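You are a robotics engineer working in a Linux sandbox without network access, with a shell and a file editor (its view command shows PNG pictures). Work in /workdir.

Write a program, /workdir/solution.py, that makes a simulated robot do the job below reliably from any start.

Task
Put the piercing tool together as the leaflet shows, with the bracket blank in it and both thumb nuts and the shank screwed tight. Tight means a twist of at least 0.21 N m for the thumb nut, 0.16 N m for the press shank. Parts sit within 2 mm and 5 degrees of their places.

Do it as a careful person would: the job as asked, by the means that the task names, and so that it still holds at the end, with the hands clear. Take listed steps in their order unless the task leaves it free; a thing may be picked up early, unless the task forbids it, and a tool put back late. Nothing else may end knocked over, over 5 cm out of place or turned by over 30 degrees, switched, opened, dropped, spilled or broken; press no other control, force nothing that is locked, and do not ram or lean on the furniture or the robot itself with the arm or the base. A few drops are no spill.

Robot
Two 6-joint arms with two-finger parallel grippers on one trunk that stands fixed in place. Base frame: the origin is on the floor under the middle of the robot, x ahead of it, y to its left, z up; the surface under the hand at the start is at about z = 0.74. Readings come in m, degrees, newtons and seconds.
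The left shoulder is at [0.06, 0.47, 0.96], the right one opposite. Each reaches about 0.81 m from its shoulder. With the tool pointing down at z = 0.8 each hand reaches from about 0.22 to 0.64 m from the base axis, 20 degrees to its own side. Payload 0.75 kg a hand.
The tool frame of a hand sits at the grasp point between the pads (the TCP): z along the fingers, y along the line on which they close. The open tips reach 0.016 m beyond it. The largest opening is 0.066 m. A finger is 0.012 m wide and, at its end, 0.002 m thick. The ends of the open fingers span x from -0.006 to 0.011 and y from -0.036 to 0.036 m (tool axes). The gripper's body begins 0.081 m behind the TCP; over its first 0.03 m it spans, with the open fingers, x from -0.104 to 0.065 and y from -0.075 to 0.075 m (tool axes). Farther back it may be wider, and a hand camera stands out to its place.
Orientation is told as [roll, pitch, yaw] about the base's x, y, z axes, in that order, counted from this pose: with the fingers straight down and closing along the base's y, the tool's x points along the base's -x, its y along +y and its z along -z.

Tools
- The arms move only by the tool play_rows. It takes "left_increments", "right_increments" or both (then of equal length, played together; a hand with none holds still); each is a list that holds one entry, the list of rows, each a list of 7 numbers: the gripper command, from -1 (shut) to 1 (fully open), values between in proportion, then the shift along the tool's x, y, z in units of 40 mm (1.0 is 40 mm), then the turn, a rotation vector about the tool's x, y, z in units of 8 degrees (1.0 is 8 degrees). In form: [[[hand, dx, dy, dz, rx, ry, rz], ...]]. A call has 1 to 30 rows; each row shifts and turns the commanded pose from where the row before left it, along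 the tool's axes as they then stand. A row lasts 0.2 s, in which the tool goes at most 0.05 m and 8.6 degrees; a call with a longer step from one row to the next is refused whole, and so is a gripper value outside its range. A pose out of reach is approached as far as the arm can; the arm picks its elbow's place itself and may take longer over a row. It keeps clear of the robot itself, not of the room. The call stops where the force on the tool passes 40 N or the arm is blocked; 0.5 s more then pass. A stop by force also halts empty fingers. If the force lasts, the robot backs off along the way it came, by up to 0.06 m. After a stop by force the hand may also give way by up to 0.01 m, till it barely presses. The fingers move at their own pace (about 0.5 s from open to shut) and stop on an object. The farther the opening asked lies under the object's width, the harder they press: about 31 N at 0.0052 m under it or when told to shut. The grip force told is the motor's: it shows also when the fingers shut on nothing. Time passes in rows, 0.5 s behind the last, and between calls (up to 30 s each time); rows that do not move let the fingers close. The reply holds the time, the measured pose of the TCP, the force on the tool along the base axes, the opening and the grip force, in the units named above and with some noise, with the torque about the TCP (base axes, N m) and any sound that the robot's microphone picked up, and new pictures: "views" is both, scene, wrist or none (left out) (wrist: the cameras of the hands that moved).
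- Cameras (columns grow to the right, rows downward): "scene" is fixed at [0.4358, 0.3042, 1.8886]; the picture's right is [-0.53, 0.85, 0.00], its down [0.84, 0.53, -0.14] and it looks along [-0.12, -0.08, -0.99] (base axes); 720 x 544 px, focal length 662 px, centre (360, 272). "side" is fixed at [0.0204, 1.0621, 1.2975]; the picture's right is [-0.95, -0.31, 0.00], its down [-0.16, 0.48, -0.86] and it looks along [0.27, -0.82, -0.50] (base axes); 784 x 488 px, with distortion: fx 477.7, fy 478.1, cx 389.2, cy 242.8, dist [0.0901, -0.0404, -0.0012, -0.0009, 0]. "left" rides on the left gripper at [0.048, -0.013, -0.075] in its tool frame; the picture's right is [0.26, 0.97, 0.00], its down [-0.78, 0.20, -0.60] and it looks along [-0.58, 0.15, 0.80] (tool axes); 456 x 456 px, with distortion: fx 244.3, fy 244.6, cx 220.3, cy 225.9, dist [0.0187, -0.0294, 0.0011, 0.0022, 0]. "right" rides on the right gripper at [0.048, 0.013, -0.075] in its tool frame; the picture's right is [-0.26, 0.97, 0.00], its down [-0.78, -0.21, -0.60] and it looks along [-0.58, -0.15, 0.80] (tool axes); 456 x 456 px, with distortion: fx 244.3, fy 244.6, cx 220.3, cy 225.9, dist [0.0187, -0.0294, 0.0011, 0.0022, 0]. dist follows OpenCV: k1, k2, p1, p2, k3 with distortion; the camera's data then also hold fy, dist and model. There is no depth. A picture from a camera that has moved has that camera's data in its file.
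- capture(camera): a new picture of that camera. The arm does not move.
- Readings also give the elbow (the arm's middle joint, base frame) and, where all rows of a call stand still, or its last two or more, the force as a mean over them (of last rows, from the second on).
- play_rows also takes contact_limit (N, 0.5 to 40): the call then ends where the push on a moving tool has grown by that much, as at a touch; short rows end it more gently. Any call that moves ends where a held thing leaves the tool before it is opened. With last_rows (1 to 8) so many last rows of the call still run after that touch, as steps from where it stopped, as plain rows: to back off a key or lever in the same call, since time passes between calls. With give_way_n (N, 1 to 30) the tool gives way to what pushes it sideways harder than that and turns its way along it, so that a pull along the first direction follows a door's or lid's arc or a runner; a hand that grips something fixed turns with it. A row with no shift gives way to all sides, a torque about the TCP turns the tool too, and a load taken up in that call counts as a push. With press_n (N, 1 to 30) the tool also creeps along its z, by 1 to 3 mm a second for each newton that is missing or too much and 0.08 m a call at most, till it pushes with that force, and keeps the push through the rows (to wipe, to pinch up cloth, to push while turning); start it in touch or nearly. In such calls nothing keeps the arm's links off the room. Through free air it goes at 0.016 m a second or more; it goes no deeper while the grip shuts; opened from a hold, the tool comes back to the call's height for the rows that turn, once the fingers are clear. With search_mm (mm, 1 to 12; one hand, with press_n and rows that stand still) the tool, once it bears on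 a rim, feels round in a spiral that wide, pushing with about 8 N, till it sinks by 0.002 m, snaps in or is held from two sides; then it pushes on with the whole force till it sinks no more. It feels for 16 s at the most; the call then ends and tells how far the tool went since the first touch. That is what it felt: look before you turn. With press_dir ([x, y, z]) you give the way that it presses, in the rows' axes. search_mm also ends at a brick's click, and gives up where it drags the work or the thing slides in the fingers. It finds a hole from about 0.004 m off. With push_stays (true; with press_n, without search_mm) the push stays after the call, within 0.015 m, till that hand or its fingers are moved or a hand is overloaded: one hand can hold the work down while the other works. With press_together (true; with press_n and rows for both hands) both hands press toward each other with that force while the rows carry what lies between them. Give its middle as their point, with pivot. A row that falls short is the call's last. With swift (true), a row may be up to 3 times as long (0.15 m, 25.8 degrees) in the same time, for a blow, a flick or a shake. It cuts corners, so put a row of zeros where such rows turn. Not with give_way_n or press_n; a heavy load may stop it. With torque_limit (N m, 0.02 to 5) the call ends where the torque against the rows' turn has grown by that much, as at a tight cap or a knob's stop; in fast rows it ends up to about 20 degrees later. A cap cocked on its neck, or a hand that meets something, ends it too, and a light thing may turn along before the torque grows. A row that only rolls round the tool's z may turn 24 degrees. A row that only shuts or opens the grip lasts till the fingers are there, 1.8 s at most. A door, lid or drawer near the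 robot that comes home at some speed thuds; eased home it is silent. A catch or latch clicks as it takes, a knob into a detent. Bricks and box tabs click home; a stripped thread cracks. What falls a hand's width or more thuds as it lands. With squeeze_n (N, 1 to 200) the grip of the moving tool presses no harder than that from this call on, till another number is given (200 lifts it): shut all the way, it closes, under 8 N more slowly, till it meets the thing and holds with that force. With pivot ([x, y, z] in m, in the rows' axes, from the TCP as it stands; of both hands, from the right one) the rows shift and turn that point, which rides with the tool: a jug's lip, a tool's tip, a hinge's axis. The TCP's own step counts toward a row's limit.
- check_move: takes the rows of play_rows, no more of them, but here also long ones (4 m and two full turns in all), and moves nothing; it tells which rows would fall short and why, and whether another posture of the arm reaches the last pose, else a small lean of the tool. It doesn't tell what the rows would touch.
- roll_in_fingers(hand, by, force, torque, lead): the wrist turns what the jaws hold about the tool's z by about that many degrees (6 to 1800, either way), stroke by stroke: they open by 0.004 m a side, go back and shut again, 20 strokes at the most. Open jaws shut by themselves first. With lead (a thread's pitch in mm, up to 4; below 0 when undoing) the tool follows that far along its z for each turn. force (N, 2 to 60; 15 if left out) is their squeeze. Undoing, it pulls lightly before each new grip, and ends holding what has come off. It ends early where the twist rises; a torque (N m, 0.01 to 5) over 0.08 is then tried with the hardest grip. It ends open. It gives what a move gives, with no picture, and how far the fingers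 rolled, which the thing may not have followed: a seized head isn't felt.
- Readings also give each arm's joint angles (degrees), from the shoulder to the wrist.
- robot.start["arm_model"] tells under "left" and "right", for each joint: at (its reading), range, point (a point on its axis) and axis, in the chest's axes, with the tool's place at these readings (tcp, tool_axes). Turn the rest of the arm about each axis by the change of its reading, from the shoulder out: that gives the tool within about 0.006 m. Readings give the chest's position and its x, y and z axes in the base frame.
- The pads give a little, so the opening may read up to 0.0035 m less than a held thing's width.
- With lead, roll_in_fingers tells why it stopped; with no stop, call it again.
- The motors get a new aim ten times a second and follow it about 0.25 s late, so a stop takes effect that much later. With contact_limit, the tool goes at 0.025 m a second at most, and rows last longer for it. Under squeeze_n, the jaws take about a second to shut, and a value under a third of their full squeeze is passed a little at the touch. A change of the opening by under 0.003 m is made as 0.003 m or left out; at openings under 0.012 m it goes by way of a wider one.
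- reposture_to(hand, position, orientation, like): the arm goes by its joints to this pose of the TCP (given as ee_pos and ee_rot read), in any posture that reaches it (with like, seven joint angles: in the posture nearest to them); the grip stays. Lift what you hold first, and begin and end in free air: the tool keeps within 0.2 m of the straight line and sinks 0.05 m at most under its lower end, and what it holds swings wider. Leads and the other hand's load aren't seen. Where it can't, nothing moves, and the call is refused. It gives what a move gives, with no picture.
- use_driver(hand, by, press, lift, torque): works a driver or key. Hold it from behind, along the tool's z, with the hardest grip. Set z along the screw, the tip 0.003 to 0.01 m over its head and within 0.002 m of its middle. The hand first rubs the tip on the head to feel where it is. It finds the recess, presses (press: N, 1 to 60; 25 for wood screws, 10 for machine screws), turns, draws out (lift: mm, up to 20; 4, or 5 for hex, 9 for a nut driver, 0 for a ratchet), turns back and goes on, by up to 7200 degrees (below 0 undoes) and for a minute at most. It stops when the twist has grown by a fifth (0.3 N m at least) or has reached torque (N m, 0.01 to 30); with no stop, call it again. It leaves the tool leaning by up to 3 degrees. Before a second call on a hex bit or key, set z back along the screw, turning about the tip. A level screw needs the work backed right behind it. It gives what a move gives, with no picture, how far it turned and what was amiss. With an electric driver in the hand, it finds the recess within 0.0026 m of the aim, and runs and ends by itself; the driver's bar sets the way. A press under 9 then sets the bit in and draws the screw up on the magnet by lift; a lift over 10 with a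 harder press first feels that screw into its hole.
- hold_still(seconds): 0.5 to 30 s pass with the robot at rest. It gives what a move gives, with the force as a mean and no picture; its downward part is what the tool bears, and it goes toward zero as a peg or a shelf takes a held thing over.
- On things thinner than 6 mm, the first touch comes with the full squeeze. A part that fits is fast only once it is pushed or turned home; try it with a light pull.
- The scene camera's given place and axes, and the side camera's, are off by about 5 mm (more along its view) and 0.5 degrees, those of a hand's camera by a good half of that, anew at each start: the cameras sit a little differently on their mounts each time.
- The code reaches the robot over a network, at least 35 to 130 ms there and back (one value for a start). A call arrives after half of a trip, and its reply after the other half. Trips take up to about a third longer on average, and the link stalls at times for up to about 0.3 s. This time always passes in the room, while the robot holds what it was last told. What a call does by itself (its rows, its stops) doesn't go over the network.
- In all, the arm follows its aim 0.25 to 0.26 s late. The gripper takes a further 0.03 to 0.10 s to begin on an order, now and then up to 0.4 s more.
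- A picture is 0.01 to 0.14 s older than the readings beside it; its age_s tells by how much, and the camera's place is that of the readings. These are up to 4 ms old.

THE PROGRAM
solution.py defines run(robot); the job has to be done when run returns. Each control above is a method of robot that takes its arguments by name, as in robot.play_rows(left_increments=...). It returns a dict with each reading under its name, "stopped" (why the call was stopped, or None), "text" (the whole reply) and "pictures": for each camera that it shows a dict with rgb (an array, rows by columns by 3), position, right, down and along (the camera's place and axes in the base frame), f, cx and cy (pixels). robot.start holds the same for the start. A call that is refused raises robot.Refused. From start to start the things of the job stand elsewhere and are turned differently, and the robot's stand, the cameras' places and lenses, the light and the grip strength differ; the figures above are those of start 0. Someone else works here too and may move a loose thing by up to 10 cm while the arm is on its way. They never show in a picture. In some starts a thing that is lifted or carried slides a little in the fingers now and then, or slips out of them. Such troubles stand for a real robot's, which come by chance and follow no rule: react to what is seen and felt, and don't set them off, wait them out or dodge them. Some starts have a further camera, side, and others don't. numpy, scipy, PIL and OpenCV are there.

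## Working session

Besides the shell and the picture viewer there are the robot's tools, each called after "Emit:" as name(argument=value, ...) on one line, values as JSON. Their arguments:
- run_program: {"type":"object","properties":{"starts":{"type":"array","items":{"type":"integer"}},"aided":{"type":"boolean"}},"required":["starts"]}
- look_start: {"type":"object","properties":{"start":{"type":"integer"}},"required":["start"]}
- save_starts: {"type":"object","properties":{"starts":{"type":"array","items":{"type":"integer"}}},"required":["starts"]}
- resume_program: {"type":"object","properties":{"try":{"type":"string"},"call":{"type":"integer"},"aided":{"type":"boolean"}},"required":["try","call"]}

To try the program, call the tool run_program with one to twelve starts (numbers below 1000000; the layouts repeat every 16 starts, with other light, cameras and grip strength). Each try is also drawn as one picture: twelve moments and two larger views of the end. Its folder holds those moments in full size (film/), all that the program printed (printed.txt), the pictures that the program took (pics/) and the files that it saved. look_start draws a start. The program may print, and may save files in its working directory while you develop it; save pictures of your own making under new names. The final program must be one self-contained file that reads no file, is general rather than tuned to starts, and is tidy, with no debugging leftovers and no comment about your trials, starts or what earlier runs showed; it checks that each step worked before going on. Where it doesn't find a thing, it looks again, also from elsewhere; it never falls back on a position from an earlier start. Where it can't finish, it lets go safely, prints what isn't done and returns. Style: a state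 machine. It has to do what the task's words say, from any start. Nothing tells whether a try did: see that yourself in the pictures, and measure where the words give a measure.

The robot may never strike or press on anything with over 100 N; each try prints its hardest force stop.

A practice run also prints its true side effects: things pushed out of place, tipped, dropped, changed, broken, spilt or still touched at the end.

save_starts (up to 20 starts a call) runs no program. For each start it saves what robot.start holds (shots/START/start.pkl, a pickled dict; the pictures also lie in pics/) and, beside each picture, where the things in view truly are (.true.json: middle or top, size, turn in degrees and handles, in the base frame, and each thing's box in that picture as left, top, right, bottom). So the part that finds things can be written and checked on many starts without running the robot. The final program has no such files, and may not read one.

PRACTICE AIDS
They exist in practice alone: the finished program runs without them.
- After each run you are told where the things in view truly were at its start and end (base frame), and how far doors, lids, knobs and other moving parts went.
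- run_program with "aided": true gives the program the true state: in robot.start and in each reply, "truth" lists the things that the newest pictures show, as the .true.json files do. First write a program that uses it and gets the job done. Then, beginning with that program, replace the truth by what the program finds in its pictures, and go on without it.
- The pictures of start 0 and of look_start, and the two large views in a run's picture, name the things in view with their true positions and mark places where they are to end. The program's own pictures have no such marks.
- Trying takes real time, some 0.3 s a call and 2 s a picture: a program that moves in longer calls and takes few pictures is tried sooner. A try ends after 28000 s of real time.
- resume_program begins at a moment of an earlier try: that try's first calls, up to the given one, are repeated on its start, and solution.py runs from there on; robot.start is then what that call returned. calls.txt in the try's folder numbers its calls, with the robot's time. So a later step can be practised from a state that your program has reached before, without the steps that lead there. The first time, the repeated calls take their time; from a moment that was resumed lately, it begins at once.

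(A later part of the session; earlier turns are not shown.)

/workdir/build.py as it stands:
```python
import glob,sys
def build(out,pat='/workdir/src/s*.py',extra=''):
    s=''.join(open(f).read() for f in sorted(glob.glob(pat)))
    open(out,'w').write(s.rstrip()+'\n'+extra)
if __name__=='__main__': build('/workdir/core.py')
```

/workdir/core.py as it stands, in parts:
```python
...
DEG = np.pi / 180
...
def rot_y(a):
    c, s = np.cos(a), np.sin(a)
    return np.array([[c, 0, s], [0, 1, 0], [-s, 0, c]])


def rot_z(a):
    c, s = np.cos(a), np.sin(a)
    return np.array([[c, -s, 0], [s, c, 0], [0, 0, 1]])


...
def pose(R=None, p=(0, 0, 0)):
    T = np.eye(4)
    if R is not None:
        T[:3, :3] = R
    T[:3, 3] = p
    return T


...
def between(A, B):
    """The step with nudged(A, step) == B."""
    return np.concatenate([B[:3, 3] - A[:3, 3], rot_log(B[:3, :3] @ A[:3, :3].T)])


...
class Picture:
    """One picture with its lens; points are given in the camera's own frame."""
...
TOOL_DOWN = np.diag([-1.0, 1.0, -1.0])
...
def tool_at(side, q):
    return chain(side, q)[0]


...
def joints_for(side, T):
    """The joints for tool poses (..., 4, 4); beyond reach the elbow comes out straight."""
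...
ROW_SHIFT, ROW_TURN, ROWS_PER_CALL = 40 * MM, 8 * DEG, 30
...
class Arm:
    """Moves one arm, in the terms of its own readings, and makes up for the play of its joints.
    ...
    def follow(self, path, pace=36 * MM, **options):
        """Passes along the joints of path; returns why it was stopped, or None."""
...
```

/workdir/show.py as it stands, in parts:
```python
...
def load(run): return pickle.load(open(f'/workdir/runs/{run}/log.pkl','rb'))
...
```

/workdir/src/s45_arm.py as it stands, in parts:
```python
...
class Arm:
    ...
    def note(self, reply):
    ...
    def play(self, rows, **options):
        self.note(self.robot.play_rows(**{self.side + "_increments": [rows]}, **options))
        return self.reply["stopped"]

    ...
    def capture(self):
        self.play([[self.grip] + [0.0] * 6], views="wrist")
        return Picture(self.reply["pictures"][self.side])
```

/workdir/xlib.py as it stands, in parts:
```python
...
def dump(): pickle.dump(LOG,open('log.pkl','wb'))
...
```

Emit:
run_program(starts=[0,1,2,3,4,5,6,7])

```text
start 0: the program crashed; ended at 16 s after 6 calls; force stops 0; side effects: none; picture: runs/005_start0/film.png
truly, at the start (base frame, m): die plate middle [0.278, 0.358, 0.759], turned -97.0 degrees; bracket blank middle [0.284, 0.63, 0.75], turned 57.0 degrees; punch plate middle [0.507, 0.517, 0.745], turned 135.0 degrees; top plate middle [0.487, -0.025, 0.753], turned 98.0 degrees; die bush middle [0.469, 0.119, 0.747], turned 13.0 degrees; brass spacer middle [0.205, 0.263, 0.75], turned -64.0 degrees; die spring middle [0.226, 0.194, 0.759], turned -12.0 degrees; piercing punch middle [0.392, -0.214, 0.745], turned -134.0 degrees; die bush middle [0.378, 0.321, 0.747], turned 148.0 degrees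; brass spacer middle [0.458, 0.281, 0.75], turned 44.0 degrees; die spring middle [0.215, 0.401, 0.759], turned -71.0 degrees; piercing punch middle [0.327, -0.165, 0.745], turned 175.0 degrees; thumb nut middle [0.301, -0.044, 0.747], turned 138.0 degrees; thumb nut middle [0.294, -0.249, 0.747], turned -115.0 degrees; press shank middle [0.284, 0.074, 0.753], turned 13.0 degrees; leaflet middle [0.613, 0.202, 0.883], turned -89.0 degrees
truly, at the end (base frame, m): die plate middle [0.278, 0.358, 0.759], turned -97.0 degrees; bracket blank middle [0.284, 0.63, 0.75], turned 57.0 degrees; punch plate middle [0.507, 0.517, 0.745], turned 135.0 degrees; top plate middle [0.487, -0.025, 0.753], turned 98.0 degrees; die bush middle [0.469, 0.119, 0.747], turned 13.0 degrees; brass spacer middle [0.205, 0.263, 0.75], turned -64.0 degrees; die spring middle [0.226, 0.194, 0.759], turned -12.0 degrees; piercing punch middle [0.392, -0.214, 0.745], turned -134.0 degrees; die bush middle [0.378, 0.321, 0.747], turned 148.0 degrees; brass spacer middle [0.458, 0.281, 0.75], turned 44.0 degrees; die spring middle [0.215, 0.401, 0.759], turned -71.0 degrees; piercing punch middle [0.327, -0.165, 0.745], turned 175.0 degrees; thumb nut middle [0.301, -0.044, 0.747], turned 138.0 degrees; thumb nut middle [0.294, -0.249, 0.747], turned -115.0 degrees; press shank middle [0.284, 0.074, 0.753], turned 13.0 degrees; leaflet middle [0.613, 0.202, 0.883], turned -89.0 degrees
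left None [ 0.49 -1.25 -4.55 -0.81 -0.9  -0.11]
right None [  0.14   1.3  -14.62   2.18  -0.73  -0.21]
Traceback (most recent call last):
  File "solution.py", line 19, in run
    jgo(a,down(p,0,25));snap(robot,a,'survey')
                        ~~~~^^^^^^^^^^^^^^^^^^
  File "solution.py", line 10, in snap
    a.capture();LOG.append(dict(tag=tag,h=a.side,o=a.reply,q=a.joints))
    ~~~~~~~~~^^
  File "/workdir/core.py", line 392, in capture
    self.note(self.robot.capture(camera=self.side))
    ~~~~~~~~~^^^^^^^^^^^^^^^^^^^^^^^^^^^^^^^^^^^^^^
  File "/workdir/core.py", line 321, in note
    q = np.radians(reply[side + "_joint angles"])[[0, 1, 3, 4, 5, 6]] * [mirror, 1, 1, mirror, 1, mirror]
                   ~~~~~^^^^^^^^^^^^^^^^^^^^^^^^
KeyError: 'left_joint angles'

start 1: the program crashed; ended at 16 s after 6 calls; force stops 0; side effects: none; picture: runs/005_start1/film.png
truly, at the start (base frame, m): die plate middle [0.242, 0.328, 0.759], turned 105.0 degrees; bracket blank middle [0.329, 0.532, 0.75], turned -178.0 degrees; punch plate middle [0.419, 0.331, 0.745], turned 14.0 degrees; top plate middle [0.486, -0.192, 0.753], turned 74.0 degrees; die bush middle [0.309, 0.42, 0.747], turned -71.0 degrees; brass spacer middle [0.496, 0.05, 0.75], turned 54.0 degrees; die spring middle [0.474, 0.148, 0.759], turned -61.0 degrees; piercing punch middle [0.254, -0.095, 0.745], turned -31.0 degrees; die bush middle [0.472, 0.429, 0.747], turned -152.0 degrees; brass spacer middle [0.277, 0.173, 0.75], turned 153.0 degrees; die spring middle [0.206, 0.114, 0.759], turned 156.0 degrees; piercing punch middle [0.353, -0.292, 0.745], turned -91.0 degrees; thumb nut middle [0.322, 0.021, 0.747], turned 81.0 degrees; thumb nut middle [0.309, -0.061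, 0.747], turned -85.0 degrees; press shank middle [0.388, -0.163, 0.753], turned -101.0 degrees; leaflet middle [0.614, 0.139, 0.883], turned -89.0 degrees
truly, at the end (base frame, m): die plate middle [0.242, 0.328, 0.759], turned 105.0 degrees; bracket blank middle [0.329, 0.532, 0.75], turned -178.0 degrees; punch plate middle [0.419, 0.331, 0.745], turned 14.0 degrees; top plate middle [0.486, -0.192, 0.753], turned 74.0 degrees; die bush middle [0.309, 0.42, 0.747], turned -71.0 degrees; brass spacer middle [0.496, 0.05, 0.75], turned 54.0 degrees; die spring middle [0.474, 0.148, 0.759], turned -61.0 degrees; piercing punch middle [0.254, -0.095, 0.745], turned -31.0 degrees; die bush middle [0.472, 0.429, 0.747], turned -152.0 degrees; brass spacer middle [0.277, 0.173, 0.75], turned 153.0 degrees; die spring middle [0.206, 0.114, 0.759], turned 156.0 degrees; piercing punch middle [0.353, -0.292, 0.745], turned -91.0 degrees; thumb nut middle [0.322, 0.021, 0.747], turned 81.0 degrees; thumb nut middle [0.309, -0.061, 0.747], turned -85.0 degrees; press shank middle [0.388, -0.163, 0.753], turned -101.0 degrees; leaflet middle [0.614, 0.139, 0.883], turned -89.0 degrees
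left None [ 1.7  -1.96 -5.94 -1.36 -1.   -0.2 ]
right None [  0.68   1.19 -10.93   1.86  -0.91   0.07]
Traceback (most recent call last):
  File "solution.py", line 19, in run
    jgo(a,down(p,0,25));snap(robot,a,'survey')
                        ~~~~^^^^^^^^^^^^^^^^^^
  File "solution.py", line 10, in snap
    a.capture();LOG.append(dict(tag=tag,h=a.side,o=a.reply,q=a.joints))
    ~~~~~~~~~^^
  File "/workdir/core.py", line 392, in capture
    self.note(self.robot.capture(camera=self.side))
    ~~~~~~~~~^^^^^^^^^^^^^^^^^^^^^^^^^^^^^^^^^^^^^^
  File "/workdir/core.py", line 321, in note
    q = np.radians(reply[side + "_joint angles"])[[0, 1, 3, 4, 5, 6]] * [mirror, 1, 1, mirror, 1, mirror]
                   ~~~~~^^^^^^^^^^^^^^^^^^^^^^^^
KeyError: 'left_joint angles'

start 2: the program crashed; ended at 16 s after 5 calls; force stops 0; side effects: none; picture: runs/005_start2/film.png
truly, at the start (base frame, m): die plate middle [0.396, 0.257, 0.759], turned -103.0 degrees; bracket blank middle [0.517, 0.356, 0.75], turned -88.0 degrees; punch plate middle [0.704, 0.329, 0.745], turned 135.0 degrees; top plate middle [0.598, -0.355, 0.753], turned -25.0 degrees; die bush middle [0.616, -0.102, 0.747], turned 147.0 degrees; brass spacer middle [0.362, 0.002, 0.75], turned 46.0 degrees; die spring middle [0.525, 0.209, 0.759], turned -124.0 degrees; piercing punch middle [0.412, 0.052, 0.745], turned 74.0 degrees; die bush middle [0.352, 0.078, 0.747], turned -61.0 degrees; brass spacer middle [0.633, 0.214, 0.75], turned 27.0 degrees; die spring middle [0.618, 0.116, 0.759], turned -122.0 degrees; piercing punch middle [0.392, -0.176, 0.745], turned 103.0 degrees; thumb nut middle [0.444, -0.29, 0.747], turned -12.0 degrees; thumb nut middle [0.45, 0.121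, 0.747], turned -177.0 degrees; press shank middle [0.396, -0.093, 0.753], turned 56.0 degrees
truly, at the end (base frame, m): die plate middle [0.396, 0.257, 0.759], turned -103.0 degrees; bracket blank middle [0.517, 0.356, 0.75], turned -88.0 degrees; punch plate middle [0.704, 0.329, 0.745], turned 135.0 degrees; top plate middle [0.598, -0.355, 0.753], turned -25.0 degrees; die bush middle [0.616, -0.102, 0.747], turned 147.0 degrees; brass spacer middle [0.362, 0.002, 0.75], turned 46.0 degrees; die spring middle [0.525, 0.209, 0.759], turned -124.0 degrees; piercing punch middle [0.412, 0.052, 0.745], turned 74.0 degrees; die bush middle [0.352, 0.078, 0.747], turned -61.0 degrees; brass spacer middle [0.633, 0.214, 0.75], turned 27.0 degrees; die spring middle [0.618, 0.116, 0.759], turned -122.0 degrees; piercing punch middle [0.392, -0.176, 0.745], turned 103.0 degrees; thumb nut middle [0.444, -0.29, 0.747], turned -12.0 degrees; thumb nut middle [0.45, 0.121, 0.747], turned -177.0 degrees; press shank middle [0.396, -0.093, 0.753], turned 56.0 degrees
left None [ 1.68 -0.14 -7.76 -1.53 -0.91 -0.04]
right None [  0.77   1.92 -11.94   1.57  -0.71   0.11]
Traceback (most recent call last):
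  File "solution.py", line 19, in run
    jgo(a,down(p,0,25));snap(robot,a,'survey')
                        ~~~~^^^^^^^^^^^^^^^^^^
  File "solution.py", line 10, in snap
    a.capture();LOG.append(dict(tag=tag,h=a.side,o=a.reply,q=a.joints))
    ~~~~~~~~~^^
  File "/workdir/core.py", line 392, in capture
    self.note(self.robot.capture(camera=self.side))
    ~~~~~~~~~^^^^^^^^^^^^^^^^^^^^^^^^^^^^^^^^^^^^^^
  File "/workdir/core.py", line 321, in note
    q = np.radians(reply[side + "_joint angles"])[[0, 1, 3, 4, 5, 6]] * [mirror, 1, 1, mirror, 1, mirror]
                   ~~~~~^^^^^^^^^^^^^^^^^^^^^^^^
KeyError: 'left_joint angles'

start 3: the program crashed; ended at 15 s after 6 calls; force stops 0; side effects: none; picture: runs/005_start3/film.png
truly, at the start (base frame, m): die plate middle [0.301, 0.131, 0.759], turned -122.0 degrees; bracket blank middle [0.371, 0.57, 0.75], turned 103.0 degrees; punch plate middle [0.521, 0.128, 0.745], turned -78.0 degrees; top plate middle [0.487, -0.212, 0.753], turned -94.0 degrees; die bush middle [0.548, 0.343, 0.747], turned -177.0 degrees; brass spacer middle [0.254, 0.277, 0.75], turned 62.0 degrees; die spring middle [0.492, 0.445, 0.759], turned 156.0 degrees; piercing punch middle [0.371, -0.053, 0.745], turned -71.0 degrees; die bush middle [0.326, 0.265, 0.747], turned -112.0 degrees; brass spacer middle [0.447, 0.283, 0.75], turned 70.0 degrees; die spring middle [0.401, 0.288, 0.759], turned -31.0 degrees; piercing punch middle [0.675, -0.182, 0.745], turned 8.0 degrees; thumb nut middle [0.265, -0.035, 0.747], turned 95.0 degrees; thumb nut middle [0.305, -0.171, 0.747], turned -42.0 degrees; press shank middle [0.602, -0.143, 0.753], turned 77.0 degrees; leaflet middle [0.664, 0.135, 0.883], turned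 -89.0 degrees
truly, at the end (base frame, m): die plate middle [0.301, 0.131, 0.759], turned -122.0 degrees; bracket blank middle [0.371, 0.57, 0.75], turned 103.0 degrees; punch plate middle [0.521, 0.128, 0.745], turned -78.0 degrees; top plate middle [0.487, -0.212, 0.753], turned -94.0 degrees; die bush middle [0.548, 0.343, 0.747], turned -177.0 degrees; brass spacer middle [0.254, 0.277, 0.75], turned 62.0 degrees; die spring middle [0.492, 0.445, 0.759], turned 156.0 degrees; piercing punch middle [0.371, -0.053, 0.745], turned -71.0 degrees; die bush middle [0.326, 0.265, 0.747], turned -112.0 degrees; brass spacer middle [0.447, 0.283, 0.75], turned 70.0 degrees; die spring middle [0.401, 0.288, 0.759], turned -31.0 degrees; piercing punch middle [0.675, -0.182, 0.745], turned 8.0 degrees; thumb nut middle [0.265, -0.035, 0.747], turned 95.0 degrees; thumb nut middle [0.305, -0.171, 0.747], turned -42.0 degrees; press shank middle [0.602, -0.143, 0.753], turned 77.0 degrees; leaflet middle [0.664, 0.135, 0.883], turned -89.0 degrees
left None [ 1.13 -2.69 -5.45 -0.95 -1.02  0.08]
right None [ -0.11   1.81 -11.01   2.06  -1.11  -0.01]
Traceback (most recent call last):
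  File "solution.py", line 19, in run
    jgo(a,down(p,0,25));snap(robot,a,'survey')
                        ~~~~^^^^^^^^^^^^^^^^^^
  File "solution.py", line 10, in snap
    a.capture();LOG.append(dict(tag=tag,h=a.side,o=a.reply,q=a.joints))
    ~~~~~~~~~^^
  File "/workdir/core.py", line 392, in capture
    self.note(self.robot.capture(camera=self.side))
    ~~~~~~~~~^^^^^^^^^^^^^^^^^^^^^^^^^^^^^^^^^^^^^^
  File "/workdir/core.py", line 321, in note
    q = np.radians(reply[side + "_joint angles"])[[0, 1, 3, 4, 5, 6]] * [mirror, 1, 1, mirror, 1, mirror]
                   ~~~~~^^^^^^^^^^^^^^^^^^^^^^^^
KeyError: 'left_joint angles'

start 4: the program crashed; ended at 16 s after 6 calls; force stops 0; side effects: none; picture: runs/005_start4/film.png
truly, at the start (base frame, m): die plate middle [0.368, 0.408, 0.759], turned -60.0 degrees; bracket blank middle [0.429, 0.62, 0.75], turned -165.0 degrees; punch plate middle [0.526, 0.524, 0.745], turned -90.0 degrees; top plate middle [0.582, -0.186, 0.753], turned 45.0 degrees; die bush middle [0.372, 0.192, 0.747], turned -133.0 degrees; brass spacer middle [0.339, 0.113, 0.75], turned -133.0 degrees; die spring middle [0.611, 0.393, 0.759], turned -169.0 degrees; piercing punch middle [0.451, -0.14, 0.745], turned -29.0 degrees; die bush middle [0.413, 0.061, 0.747], turned 177.0 degrees; brass spacer middle [0.389, 0.249, 0.75], turned -92.0 degrees; die spring middle [0.298, 0.552, 0.759], turned 152.0 degrees; piercing punch middle [0.431, -0.016, 0.745], turned -50.0 degrees; thumb nut middle [0.369, -0.01, 0.747], turned 167.0 degrees; thumb nut middle [0.585, 0.098, 0.747], turned -44.0 degrees; press shank middle [0.336, -0.147, 0.753], turned 72.0 degrees; leaflet middle [0.719, 0.311, 0.883], turned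 -90.0 degrees
truly, at the end (base frame, m): die plate middle [0.368, 0.408, 0.759], turned -60.0 degrees; bracket blank middle [0.429, 0.62, 0.75], turned -165.0 degrees; punch plate middle [0.526, 0.524, 0.745], turned -90.0 degrees; top plate middle [0.582, -0.186, 0.753], turned 45.0 degrees; die bush middle [0.372, 0.192, 0.747], turned -133.0 degrees; brass spacer middle [0.339, 0.113, 0.75], turned -133.0 degrees; die spring middle [0.611, 0.393, 0.759], turned -169.0 degrees; piercing punch middle [0.451, -0.14, 0.745], turned -29.0 degrees; die bush middle [0.413, 0.061, 0.747], turned 177.0 degrees; brass spacer middle [0.389, 0.249, 0.75], turned -92.0 degrees; die spring middle [0.298, 0.552, 0.759], turned 152.0 degrees; piercing punch middle [0.431, -0.016, 0.745], turned -50.0 degrees; thumb nut middle [0.369, -0.01, 0.747], turned 167.0 degrees; thumb nut middle [0.585, 0.098, 0.747], turned -44.0 degrees; press shank middle [0.336, -0.147, 0.753], turned 72.0 degrees; leaflet middle [0.719, 0.311, 0.883], turned -90.0 degrees
left None [ 1.23 -2.73 -6.88 -1.35 -0.89  0.11]
right None [  0.59   1.57 -13.36   2.34  -0.81  -0.  ]
Traceback (most recent call last):
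  File "solution.py", line 19, in run
    jgo(a,down(p,0,25));snap(robot,a,'survey')
                        ~~~~^^^^^^^^^^^^^^^^^^
  File "solution.py", line 10, in snap
    a.capture();LOG.append(dict(tag=tag,h=a.side,o=a.reply,q=a.joints))
    ~~~~~~~~~^^
  File "/workdir/core.py", line 392, in capture
    self.note(self.robot.capture(camera=self.side))
    ~~~~~~~~~^^^^^^^^^^^^^^^^^^^^^^^^^^^^^^^^^^^^^^
  File "/workdir/core.py", line 321, in note
    q = np.radians(reply[side + "_joint angles"])[[0, 1, 3, 4, 5, 6]] * [mirror, 1, 1, mirror, 1, mirror]
                   ~~~~~^^^^^^^^^^^^^^^^^^^^^^^^
KeyError: 'left_joint angles'

start 5: the program crashed; ended at 16 s after 6 calls; force stops 0; side effects: none; picture: runs/005_start5/film.png
truly, at the start (base frame, m): die plate middle [0.394, 0.415, 0.759], turned -179.0 degrees; bracket blank middle [0.449, 0.646, 0.75], turned -106.0 degrees; punch plate middle [0.587, 0.437, 0.745], turned -91.0 degrees; top plate middle [0.579, -0.225, 0.753], turned 102.0 degrees; die bush middle [0.306, 0.199, 0.747], turned 28.0 degrees; brass spacer middle [0.575, 0.232, 0.75], turned -73.0 degrees; die spring middle [0.402, 0.251, 0.759], turned 43.0 degrees; piercing punch middle [0.577, 0.139, 0.745], turned -141.0 degrees; die bush middle [0.457, 0.315, 0.747], turned -17.0 degrees; brass spacer middle [0.495, 0.411, 0.75], turned 127.0 degrees; die spring middle [0.511, 0.345, 0.759], turned -114.0 degrees; piercing punch middle [0.374, 0.032, 0.745], turned 17.0 degrees; thumb nut middle [0.378, -0.128, 0.747], turned 144.0 degrees; thumb nut middle [0.485, -0.255, 0.747], turned -152.0 degrees; press shank middle [0.408, -0.287, 0.753], turned 12.0 degrees; leaflet middle [0.714, 0.155, 0.883],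 turned -90.0 degrees
truly, at the end (base frame, m): die plate middle [0.394, 0.415, 0.759], turned -179.0 degrees; bracket blank middle [0.449, 0.646, 0.75], turned -106.0 degrees; punch plate middle [0.587, 0.437, 0.745], turned -91.0 degrees; top plate middle [0.579, -0.225, 0.753], turned 102.0 degrees; die bush middle [0.306, 0.199, 0.747], turned 28.0 degrees; brass spacer middle [0.575, 0.232, 0.75], turned -73.0 degrees; die spring middle [0.402, 0.251, 0.759], turned 43.0 degrees; piercing punch middle [0.577, 0.139, 0.745], turned -141.0 degrees; die bush middle [0.457, 0.315, 0.747], turned -17.0 degrees; brass spacer middle [0.495, 0.411, 0.75], turned 127.0 degrees; die spring middle [0.511, 0.345, 0.759], turned -114.0 degrees; piercing punch middle [0.374, 0.032, 0.745], turned 17.0 degrees; thumb nut middle [0.378, -0.128, 0.747], turned 144.0 degrees; thumb nut middle [0.485, -0.255, 0.747], turned -152.0 degrees; press shank middle [0.408, -0.287, 0.753], turned 12.0 degrees
left None [ 0.71 -1.88 -7.44 -1.45 -1.15 -0.22]
right None [  0.85   1.24 -11.67   2.02  -0.68  -0.21]
Traceback (most recent call last):
  File "solution.py", line 19, in run
    jgo(a,down(p,0,25));snap(robot,a,'survey')
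                        ~~~~^^^^^^^^^^^^^^^^^^
  File "solution.py", line 10, in snap
    a.capture();LOG.append(dict(tag=tag,h=a.side,o=a.reply,q=a.joints))
    ~~~~~~~~~^^
  File "/workdir/core.py", line 392, in capture
    self.note(self.robot.capture(camera=self.side))
    ~~~~~~~~~^^^^^^^^^^^^^^^^^^^^^^^^^^^^^^^^^^^^^^
  File "/workdir/core.py", line 321, in note
    q = np.radians(reply[side + "_joint angles"])[[0, 1, 3, 4, 5, 6]] * [mirror, 1, 1, mirror, 1, mirror]
                   ~~~~~^^^^^^^^^^^^^^^^^^^^^^^^
KeyError: 'left_joint angles'

start 6: the program crashed; ended at 15 s after 5 calls; force stops 0; side effects: none; picture: runs/005_start6/film.png
truly, at the start (base frame, m): die plate middle [0.286, 0.175, 0.759], turned -45.0 degrees; bracket blank middle [0.483, 0.333, 0.75], turned 89.0 degrees; punch plate middle [0.455, 0.558, 0.745], turned -10.0 degrees; top plate middle [0.48, -0.355, 0.753], turned -175.0 degrees; die bush middle [0.511, -0.025, 0.747], turned 35.0 degrees; brass spacer middle [0.365, -0.055, 0.75], turned -121.0 degrees; die spring middle [0.417, 0.372, 0.759], turned 73.0 degrees; piercing punch middle [0.46, -0.248, 0.745], turned 165.0 degrees; die bush middle [0.245, 0.326, 0.747], turned 29.0 degrees; brass spacer middle [0.392, 0.325, 0.75], turned 115.0 degrees; die spring middle [0.325, 0.422, 0.759], turned 108.0 degrees; piercing punch middle [0.342, 0.07, 0.745], turned -7.0 degrees; thumb nut middle [0.345, -0.134, 0.747], turned -30.0 degrees; thumb nut middle [0.298, -0.047, 0.747], turned 126.0 degrees; press shank middle [0.602, -0.179, 0.753], turned -157.0 degrees; leaflet middle [0.64, 0.077, 0.883], turned -92.0 degrees
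truly, at the end (base frame, m): die plate middle [0.286, 0.175, 0.759], turned -45.0 degrees; bracket blank middle [0.483, 0.333, 0.75], turned 89.0 degrees; punch plate middle [0.455, 0.558, 0.745], turned -10.0 degrees; top plate middle [0.48, -0.355, 0.753], turned -175.0 degrees; die bush middle [0.511, -0.025, 0.747], turned 35.0 degrees; brass spacer middle [0.365, -0.055, 0.75], turned -121.0 degrees; die spring middle [0.417, 0.372, 0.759], turned 73.0 degrees; piercing punch middle [0.46, -0.248, 0.745], turned 165.0 degrees; die bush middle [0.245, 0.326, 0.747], turned 29.0 degrees; brass spacer middle [0.392, 0.325, 0.75], turned 115.0 degrees; die spring middle [0.325, 0.422, 0.759], turned 108.0 degrees; piercing punch middle [0.342, 0.07, 0.745], turned -7.0 degrees; thumb nut middle [0.345, -0.134, 0.747], turned -30.0 degrees; thumb nut middle [0.298, -0.047, 0.747], turned 126.0 degrees; press shank middle [0.602, -0.179, 0.753], turned -157.0 degrees
left None [-0.25 -3.11 -6.37 -1.46 -0.74  0.01]
right None [  0.08   0.48 -11.88   1.93  -0.66   0.11]
Traceback (most recent call last):
  File "solution.py", line 19, in run
    jgo(a,down(p,0,25));snap(robot,a,'survey')
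                        ~~~~^^^^^^^^^^^^^^^^^^
  File "solution.py", line 10, in snap
    a.capture();LOG.append(dict(tag=tag,h=a.side,o=a.reply,q=a.joints))
    ~~~~~~~~~^^
  File "/workdir/core.py", line 392, in capture
    self.note(self.robot.capture(camera=self.side))
    ~~~~~~~~~^^^^^^^^^^^^^^^^^^^^^^^^^^^^^^^^^^^^^^
  File "/workdir/core.py", line 321, in note
    q = np.radians(reply[side + "_joint angles"])[[0, 1, 3, 4, 5, 6]] * [mirror, 1, 1, mirror, 1, mirror]
                   ~~~~~^^^^^^^^^^^^^^^^^^^^^^^^
KeyError: 'left_joint angles'

start 7: the program crashed; ended at 16 s after 6 calls; force stops 0; side effects: none; picture: runs/005_start7/film.png
truly, at the start (base frame, m): die plate middle [0.459, 0.454, 0.759], turned 13.0 degrees; bracket blank middle [0.471, 0.624, 0.75], turned -68.0 degrees; punch plate middle [0.687, 0.543, 0.745], turned -115.0 degrees; top plate middle [0.691, -0.191, 0.753], turned 74.0 degrees; die bush middle [0.284, 0.478, 0.747], turned 89.0 degrees; brass spacer middle [0.419, 0.211, 0.75], turned -65.0 degrees; die spring middle [0.579, 0.224, 0.759], turned -134.0 degrees; piercing punch middle [0.32, 0.121, 0.745], turned 70.0 degrees; die bush middle [0.615, 0.374, 0.747], turned 108.0 degrees; brass spacer middle [0.357, 0.281, 0.75], turned -25.0 degrees; die spring middle [0.58, 0.141, 0.759], turned 148.0 degrees; piercing punch middle [0.593, 0.073, 0.745], turned 126.0 degrees; thumb nut middle [0.473, -0.198, 0.747], turned 80.0 degrees; thumb nut middle [0.308, 0.019, 0.747], turned -99.0 degrees; press shank middle [0.383, 0.082, 0.753], turned 74.0 degrees; leaflet middle [0.719, 0.147, 0.883], turned -91.0 degrees
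truly, at the end (base frame, m): die plate middle [0.459, 0.454, 0.759], turned 13.0 degrees; bracket blank middle [0.471, 0.624, 0.75], turned -68.0 degrees; punch plate middle [0.687, 0.543, 0.745], turned -115.0 degrees; top plate middle [0.691, -0.191, 0.753], turned 74.0 degrees; die bush middle [0.284, 0.478, 0.747], turned 89.0 degrees; brass spacer middle [0.419, 0.211, 0.75], turned -65.0 degrees; die spring middle [0.579, 0.224, 0.759], turned -134.0 degrees; piercing punch middle [0.32, 0.121, 0.745], turned 70.0 degrees; die bush middle [0.615, 0.374, 0.747], turned 108.0 degrees; brass spacer middle [0.357, 0.281, 0.75], turned -25.0 degrees; die spring middle [0.58, 0.141, 0.759], turned 148.0 degrees; piercing punch middle [0.593, 0.073, 0.745], turned 126.0 degrees; thumb nut middle [0.473, -0.198, 0.747], turned 80.0 degrees; thumb nut middle [0.308, 0.019, 0.747], turned -99.0 degrees; press shank middle [0.383, 0.082, 0.753], turned 74.0 degrees
left None [ 0.69 -1.58 -6.11 -1.2  -1.2   0.21]
right None [ -0.62   1.98 -11.93   2.13  -0.72   0.01]
Traceback (most recent call last):
  File "solution.py", line 19, in run
    jgo(a,down(p,0,25));snap(robot,a,'survey')
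                        ~~~~^^^^^^^^^^^^^^^^^^
  File "solution.py", line 10, in snap
    a.capture();LOG.append(dict(tag=tag,h=a.side,o=a.reply,q=a.joints))
    ~~~~~~~~~^^
  File "/workdir/core.py", line 392, in capture
    self.note(self.robot.capture(camera=self.side))
    ~~~~~~~~~^^^^^^^^^^^^^^^^^^^^^^^^^^^^^^^^^^^^^^
  File "/workdir/core.py", line 321, in note
    q = np.radians(reply[side + "_joint angles"])[[0, 1, 3, 4, 5, 6]] * [mirror, 1, 1, mirror, 1, mirror]
                   ~~~~~^^^^^^^^^^^^^^^^^^^^^^^^
KeyError: 'left_joint angles'
```

```bash
cd /workdir && python - <<'E'
s=open('src/s45_arm.py').read()
s=s.replace("""        self.note(self.robot.capture(camera=self.side))
""","""        self.play([[self.grip] + [0.0] * 6], views="wrist")
""")
open('src/s45_arm.py','w').write(s)
E
python build.py
```

```text
(no output)
```

Emit:
run_program(starts=[14])

```text
start 14: the program ran to its end; ended at 128 s after 103 calls; force stops 0; side effects: none; picture: runs/006_start14/film.png
truly, at the start (base frame, m): die plate middle [0.29, 0.267, 0.759], turned -67.0 degrees; bracket blank middle [0.302, 0.414, 0.75], turned -30.0 degrees; punch plate middle [0.541, 0.346, 0.745], turned 78.0 degrees; top plate middle [0.62, -0.348, 0.753], turned 70.0 degrees; die bush middle [0.51, -0.026, 0.747], turned -164.0 degrees; brass spacer middle [0.518, 0.092, 0.75], turned -130.0 degrees; die spring middle [0.408, 0.166, 0.759], turned -165.0 degrees; piercing punch middle [0.474, -0.357, 0.745], turned -103.0 degrees; die bush middle [0.265, -0.011, 0.747], turned 38.0 degrees; brass spacer middle [0.45, 0.348, 0.75], turned -51.0 degrees; die spring middle [0.624, 0.269, 0.759], turned -129.0 degrees; piercing punch middle [0.338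, -0.011, 0.745], turned 150.0 degrees; thumb nut middle [0.519, -0.138, 0.747], turned 17.0 degrees; thumb nut middle [0.321, -0.201, 0.747], turned -164.0 degrees; press shank middle [0.255, -0.132, 0.753], turned -140.0 degrees; leaflet middle [0.666, -0.015, 0.883], turned -92.0 degrees
truly, at the end (base frame, m): die plate middle [0.29, 0.267, 0.759], turned -67.0 degrees; bracket blank middle [0.302, 0.414, 0.75], turned -30.0 degrees; punch plate middle [0.541, 0.346, 0.745], turned 78.0 degrees; top plate middle [0.62, -0.348, 0.753], turned 70.0 degrees; die bush middle [0.51, -0.026, 0.747], turned -164.0 degrees; brass spacer middle [0.518, 0.092, 0.75], turned -130.0 degrees; die spring middle [0.408, 0.166, 0.759], turned -165.0 degrees; piercing punch middle [0.474, -0.357, 0.745], turned -103.0 degrees; die bush middle [0.265, -0.011, 0.747], turned 38.0 degrees; brass spacer middle [0.45, 0.348, 0.75], turned -51.0 degrees; die spring middle [0.624, 0.269, 0.759], turned -129.0 degrees; piercing punch middle [0.338, -0.011, 0.745], turned 150.0 degrees; thumb nut middle [0.519, -0.138, 0.747], turned 17.0 degrees; thumb nut middle [0.321, -0.201, 0.747], turned -164.0 degrees; press shank middle [0.255, -0.132, 0.753], turned -140.0 degrees
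left None [-2.19 -1.2  -7.83 -1.95 -1.22 -0.02]
right None [  1.19   2.45 -10.3    1.81  -0.85  -0.2 ]
left [0.72 2.09 1.22 1.22 2.86 1.36 0.75 1.29 1.18] [ 0.63 -0.74 -0.78  1.76  2.48  0.28 -0.99  1.19  0.1 ]
left [1.91 0.5  0.59 1.34 0.67 0.35 0.52 0.76 0.65] [-2.5  -1.28  0.38  1.63  0.52  0.44  1.23 -1.56  0.1 ]
left [0.86 0.5  0.78 1.37 1.41 2.52 0.95 0.13 0.75] [-2.48 -2.29  0.84 -1.19  1.21  1.99  0.52 -0.49  0.02]
left [2.09 1.84 2.12 1.64 0.86 1.42 0.27 0.89 0.13] [ 0.22 -1.33  0.75  1.87 -1.16  0.02  0.45 -0.1  -0.44]
left [2.1  0.48 0.58 0.85 0.27 0.44 0.69 0.07 0.28] [-0.93 -0.17 -0.49  0.92  1.26  1.51  0.12 -0.96  0.18]
right [2.98 1.28 1.03 0.92 1.01 1.45 0.54 0.22 1.27] [ 3.09 -1.7  -1.2   0.3   2.39 -0.8   0.61  0.23 -0.42]
right [3.36 0.35 1.37 0.5  1.65 0.93 1.1  0.62 0.4 ] [-2.34 -0.27 -0.17  0.    0.12  1.95 -0.57  0.22 -1.65]
right [1.19 0.98 1.04 0.48 0.9  0.51 0.97 1.26 0.46] [-0.65  0.33 -2.26 -0.97  1.    1.78 -0.62  0.4   1.12]
right [1.42 1.29 0.54 1.39 1.69 0.48 0.89 1.01 0.25] [ 0.26 -0.65 -0.77  0.74  1.36  0.21 -0.8   0.29 -0.88]
right [0.04 0.52 0.92 0.48 0.17 0.96 1.35 0.27 1.07] [-2.89 -0.38  1.9   0.98 -0.16  0.17 -0.22  0.33  0.63]
```

```bash
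cd /workdir && python - <<'E'
import pickle
from core import *
np.set_printoptions(precision=2,suppress=True,linewidth=170,sign=' ')
L=[l for l in pickle.load(open('runs/006_start14/log.pkl','rb')) if l['tag']=='servo']
for l in L[:27]+L[45:63]:
    if l['k']==0: print()
    print(l['h'][0],l['k'],'err',(l['q']-joints_for(l['h'],l['T']))/DEG,'lead',l['lead']/DEG)
E
```

```text
l 0 err [ 0.18 -0.22  0.16 -0.59 -0.27  0.41] lead [ 0.32 -0.55  0.38  0.13 -0.1  -0.2 ]
l 1 err [ 0.06 -0.08  0.27  0.31  0.02  0.07] lead [-0.32  0.55 -0.38  0.13  0.1  -0.2 ]
l 2 err [ 0.06  0.1   0.04 -0.46  0.09  0.12] lead [-0.32  0.55 -0.38 -0.13  0.03 -0.2 ]
l 3 err [ 0.01 -0.04 -0.34  0.01  0.24  0.07] lead [-0.32 -0.55 -0.    0.13 -0.1  -0.15]
l 4 err [ 0.02 -0.16 -0.33  0.09 -0.19  0.16] lead [-0.32 -0.43  0.38  0.05 -0.1  -0.2 ]
l 5 err [ 0.04 -0.02 -0.03  0.32  0.25  0.1 ] lead [-0.32  0.55  0.38 -0.13 -0.1  -0.2 ]
l 6 err [ 0.05  0.26 -0.14  0.09  0.02  0.07] lead [-0.32  0.55  0.38 -0.13 -0.1  -0.17]
l 7 err [ 0.03 -0.27  0.1   0.08  0.27  0.06] lead [-0.32  0.55  0.38 -0.12 -0.1  -0.16]
l 8 err [ 0.05  0.23 -0.34  0.09  0.24  0.07] lead [-0.32  0.55  0.38 -0.13 -0.1  -0.16]

l 0 err [-0.09  0.06  0.42  0.41 -0.12 -0.31] lead [-0.32  0.55 -0.38 -0.13  0.1   0.2 ]
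l 1 err [-0.11 -0.    0.26  0.4  -0.4  -0.22] lead [ 0.32 -0.55 -0.38 -0.13  0.1   0.2 ]
l 2 err [-0.02 -0.16  0.15 -0.07 -0.08  0.1 ] lead [ 0.32 -0.4  -0.38 -0.13  0.1   0.2 ]
l 3 err [ 0.03 -0.13 -0.14 -0.38 -0.03  0.38] lead [ 0.27  0.55 -0.38  0.13  0.04 -0.08]
l 4 err [ 0.05 -0.13  0.08 -0.09 -0.3   0.15] lead [ 0.24  0.55  0.38  0.13  0.1  -0.2 ]
l 5 err [ 0.06  0.08 -0.21 -0.04  0.37 -0.11] lead [-0.32  0.55  0.38  0.08 -0.1  -0.2 ]
l 6 err [ 0.03  0.15 -0.47 -0.05  0.55 -0.12] lead [-0.32  0.55  0.38  0.09 -0.1  -0.19]
l 7 err [-0.06 -0.19  0.6   0.19 -0.71 -0.11] lead [-0.23  0.55  0.38 -0.13 -0.1   0.2 ]
l 8 err [-0.02 -0.03  0.03  0.09 -0.22  0.08] lead [ 0.32  0.55  0.38 -0.13 -0.1   0.01]

l 0 err [-0.06  0.37 -0.16 -0.11  0.13  0.09] lead [-0.32  0.55 -0.38  0.07  0.1  -0.2 ]
l 1 err [-0.07  0.35 -0.16  0.09  0.04 -0.18] lead [ 0.32 -0.55  0.38 -0.13 -0.1   0.07]
l 2 err [-0.04 -0.1   0.02 -0.09  0.08 -0.  ] lead [ 0.32 -0.55  0.38  0.05 -0.1   0.2 ]
l 3 err [ 0.14 -0.12  0.44 -0.21 -0.16  0.1 ] lead [ 0.32  0.55 -0.05  0.13  0.1   0.1 ]
l 4 err [ 0.02 -0.14  0.01 -0.01  0.41  0.13] lead [-0.32  0.55 -0.38  0.13  0.1   0.07]
l 5 err [-0.02  0.18 -0.7   0.21  0.14 -0.01] lead [-0.28  0.55  0.38 -0.08 -0.1  -0.19]
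l 6 err [-0.03  0.03 -0.15 -0.16  0.04 -0.08] lead [-0.27  0.55  0.38 -0.13 -0.1  -0.12]
l 7 err [-0.02  0.09 -0.07  0.1   0.06 -0.11] lead [-0.27  0.55  0.38  0.13 -0.1  -0.09]
l 8 err [-0.04 -0.09  0.16  0.11  0.03 -0.17] lead [-0.26  0.55  0.38  0.12 -0.1  -0.03]

r 0 err [-0.57 -0.88  0.47  0.73  0.19 -0.31] lead [-0.32 -0.55  0.38 -0.13 -0.1  -0.2 ]
r 1 err [ 0.35  0.    0.37 -0.47 -0.33  0.1 ] lead [ 0.32  0.55 -0.38 -0.13 -0.1   0.2 ]
r 2 err [-0.09  0.06  0.19  0.38 -0.1   0.12] lead [-0.32  0.49 -0.38  0.13  0.1   0.18]
r 3 err [ 0.03  0.13 -0.23 -0.28  0.19  0.09] lead [ 0.32 -0.55 -0.38 -0.13 -0.1   0.2 ]
r 4 err [ 0.17 -0.27 -0.16 -0.02  0.27  0.2 ] lead [ 0.18 -0.55  0.38  0.13 -0.1   0.09]
r 5 err [ 0.12  0.14 -0.01  0.21  0.12  0.02] lead [-0.32  0.55  0.38 -0.1  -0.1  -0.2 ]
r 6 err [-0.1   0.16 -0.35  0.2   0.42  0.  ] lead [-0.32  0.55  0.38 -0.13 -0.1  -0.19]
r 7 err [-0.09 -0.18  0.19  0.15 -0.33  0.02] lead [ 0.32  0.55  0.38 -0.13 -0.1  -0.2 ]
r 8 err [ 0.37  0.16 -0.12 -0.37  0.04  0.  ] lead [ 0.32  0.55  0.38 -0.13 -0.1  -0.18]

r 0 err [-0.31 -0.28  0.88  0.01 -0.55 -0.26] lead [ 0.32  0.55 -0.38  0.04  0.1   0.2 ]
r 1 err [-0.04  0.1  -0.09  0.    0.05  0.03] lead [ 0.32  0.55 -0.38  0.05  0.1   0.2 ]
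r 2 err [ 0.07  0.1  -0.1  -0.01  0.51  0.14] lead [ 0.21 -0.55  0.38  0.06 -0.1   0.1 ]
r 3 err [ 0.05  0.09 -0.13 -0.12  0.33  0.15] lead [-0.32 -0.55  0.38  0.13 -0.1  -0.2 ]
r 4 err [ 0.03  0.1  -0.18 -0.13 -0.22  0.14] lead [-0.32 -0.55  0.38  0.13 -0.1  -0.2 ]
r 5 err [-0.12 -0.21 -0.08  0.07 -0.03 -0.07] lead [-0.17  0.55  0.38  0.13 -0.1  -0.2 ]
r 6 err [-0.13  0.27 -0.28  0.09  0.14 -0.08] lead [ 0.32  0.55  0.38  0.11 -0.1  -0.19]
r 7 err [ 0.03  0.03 -0.09  0.08  0.23 -0.09] lead [ 0.32  0.55  0.38  0.12 -0.1  -0.18]
r 8 err [ 0.09  0.12  0.17 -0.1  -0.23 -0.08] lead [ 0.27  0.55  0.38  0.13 -0.1  -0.19]
```

```bash
cd /workdir && cp solution.py exp_survey.py && cat > solution.py <<'E'
import sys; sys.path.insert(0,'/workdir')
from core import *
import pickle
LOG=[]
def down(p,yaw=0,pitch=0): return pose(rot_z(yaw*DEG)@rot_y(pitch*DEG)@TOOL_DOWN,p)
def run(robot):
    a=Arm(robot,'left');T=down([.38,.2,.95],20)
    a.follow(np.linspace(a.joints,joints_for('left',T),20)[1:])
    aim=a.joints+a.lead
    def step(d,tag,**k):
        nonlocal aim
        A,B=tool_at('left',aim),tool_at('left',aim+d);s=between(A,B);aim=aim+d
        a.play([[1.0,*map(float,s[:3]@A[:3,:3]/ROW_SHIFT),*map(float,s[3:]@A[:3,:3]/ROW_TURN)]],**k)
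        r={k:v for k,v in a.reply.items() if k!='pictures'}
        LOG.append(dict(tag=tag,aim=aim,q=a.joints,o=r,cam=Picture(a.reply['pictures']['left']).told_pose if k else None))
    for i in range(8): step(np.zeros(6),'still',views='wrist')
    for s in (1,-1,1):
        for i in range(22): step(s*np.ones(6)*.1*DEG*np.array([1,1,-1,1,1,1]),'all')
    for j in (2,4,3):
        for s in (-1,1):
            for i in range(14): step(s*np.eye(6)[j]*.1*DEG,'one')
    pickle.dump(LOG,open('log.pkl','wb'))
E
```

```text
(no output)
```

Emit:
run_program(starts=[14])

```text
start 14: the program ran to its end; ended at 130 s after 159 calls; force stops 0; side effects: none; picture: runs/007_start14/film.png
truly, at the start (base frame, m): die plate middle [0.29, 0.267, 0.759], turned -67.0 degrees; bracket blank middle [0.302, 0.414, 0.75], turned -30.0 degrees; punch plate middle [0.541, 0.346, 0.745], turned 78.0 degrees; top plate middle [0.62, -0.348, 0.753], turned 70.0 degrees; die bush middle [0.51, -0.026, 0.747], turned -164.0 degrees; brass spacer middle [0.518, 0.092, 0.75], turned -130.0 degrees; die spring middle [0.408, 0.166, 0.759], turned -165.0 degrees; piercing punch middle [0.474, -0.357, 0.745], turned -103.0 degrees; die bush middle [0.265, -0.011, 0.747], turned 38.0 degrees; brass spacer middle [0.45, 0.348, 0.75], turned -51.0 degrees; die spring middle [0.624, 0.269, 0.759], turned -129.0 degrees; piercing punch middle [0.338, -0.011, 0.745], turned 150.0 degrees; thumb nut middle [0.519, -0.138, 0.747], turned 17.0 degrees; thumb nut middle [0.321, -0.201, 0.747], turned -164.0 degrees; press shank middle [0.255, -0.132, 0.753], turned -140.0 degrees; leaflet middle [0.666, -0.015, 0.883], turned -92.0 degrees
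truly, at the end (base frame, m): die plate middle [0.29, 0.267, 0.759], turned -67.0 degrees; bracket blank middle [0.302, 0.414, 0.75], turned -30.0 degrees; punch plate middle [0.541, 0.346, 0.745], turned 78.0 degrees; top plate middle [0.62, -0.348, 0.753], turned 70.0 degrees; die bush middle [0.51, -0.026, 0.747], turned -164.0 degrees; brass spacer middle [0.518, 0.092, 0.75], turned -130.0 degrees; die spring middle [0.408, 0.166, 0.759], turned -165.0 degrees; piercing punch middle [0.474, -0.357, 0.745], turned -103.0 degrees; die bush middle [0.265, -0.011, 0.747], turned 38.0 degrees; brass spacer middle [0.45, 0.348, 0.75], turned -51.0 degrees; die spring middle [0.624, 0.269, 0.759], turned -129.0 degrees; piercing punch middle [0.338, -0.011, 0.745], turned 150.0 degrees; thumb nut middle [0.519, -0.138, 0.747], turned 17.0 degrees; thumb nut middle [0.321, -0.201, 0.747], turned -164.0 degrees; press shank middle [0.255, -0.132, 0.753], turned -140.0 degrees; leaflet middle [0.666, -0.015, 0.883], turned -92.0 degrees
```

```bash
cd /workdir && python -c "import matplotlib" ; python - <<'E'
import pickle,glob
from core import *
np.set_printoptions(precision=2,suppress=True,linewidth=170,sign=' ')
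L=pickle.load(open(sorted(glob.glob('runs/*/log.pkl'))[-1],'rb'))
for l in L[:8]: print(l['o']['left_ee_pos'],l['o']['left_ee_rot'],l['o']['left_joint angles'],l['o']['left_elbow'],between(L[0]['cam'],l['cam'])*[1e3,1e3,1e3,57,57,57])
A=np.array([l['aim'] for l in L])/DEG;Q=np.array([l['q'] for l in L])/DEG
J=np.array([l['o']['left_joint angles'] for l in L])[:,[0,1,3,4,5,6]]*[-1,1,1,-1,1,-1]
im=np.full((6*200,1400,3),255,np.uint8)
for j in range(6):
    c=(A[:,j].max()+A[:,j].min())/2
    for X,col in ((A,(0,0,0)),(J,(0,200,0)),(Q,(0,0,255))):
        cv2.polylines(im,[np.stack([np.arange(len(L))*8.7,200*j+100-(X[:,j]-c)*60],1).astype(np.int32)],False,col,1,cv2.LINE_AA)
cv2.imwrite('v/a.png',im)
E
```

```text
[0.3794, 0.1994, 0.9489] [-0.1, 0.2, 20.0] [40.2, 14.2, 0.0, 92.7, 0.2, 73.1, 60.1] [0.161, 0.3851, 1.2358] [ 0.  0.  0.  0.  0.  0.]
[0.3793, 0.1995, 0.9489] [-0.1, 0.2, 20.0] [40.2, 14.2, 0.0, 92.7, 0.2, 73.1, 60.1] [0.1599, 0.385, 1.236] [ 0.    0.1   0.    0.    0.    0.01]
[0.3793, 0.1996, 0.9489] [-0.1, 0.2, 20.0] [40.1, 14.2, 0.0, 92.7, 0.2, 73.1, 60.1] [0.1599, 0.385, 1.236] [-0.1   0.2   0.    0.    0.01  0.02]
[0.3792, 0.1997, 0.9489] [-0.1, 0.2, 20.1] [40.1, 14.2, 0.0, 92.8, 0.2, 73.1, 60.1] [0.1599, 0.385, 1.236] [-0.1   0.2   0.    0.    0.01  0.03]
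[0.3792, 0.1998, 0.949] [-0.1, 0.2, 20.1] [40.1, 14.2, 0.0, 92.8, 0.2, 73.1, 60.1] [0.1599, 0.385, 1.236] [-0.1   0.3   0.    0.01  0.01  0.04]
[0.3792, 0.1998, 0.949] [-0.1, 0.2, 20.1] [40.1, 14.2, 0.0, 92.8, 0.2, 73.1, 60.1] [0.1599, 0.385, 1.236] [-0.2   0.4   0.1   0.    0.02  0.05]
[0.3791, 0.1999, 0.949] [-0.1, 0.2, 20.1] [40.1, 14.1, 0.0, 92.8, 0.3, 73.1, 60.1] [0.1598, 0.386, 1.2359] [-0.2   0.5   0.1   0.    0.02  0.06]
[0.379, 0.2, 0.9493] [-0.1, 0.2, 20.1] [40.1, 14.1, 0.0, 92.8, 0.3, 73.1, 60.1] [0.1598, 0.386, 1.2359] [-0.2   0.6   0.1  -0.    0.01  0.07]Traceback (most recent call last):
  File "<string>", line 1, in <module>
    import matplotlib
ModuleNotFoundError: No module named 'matplotlib'
```

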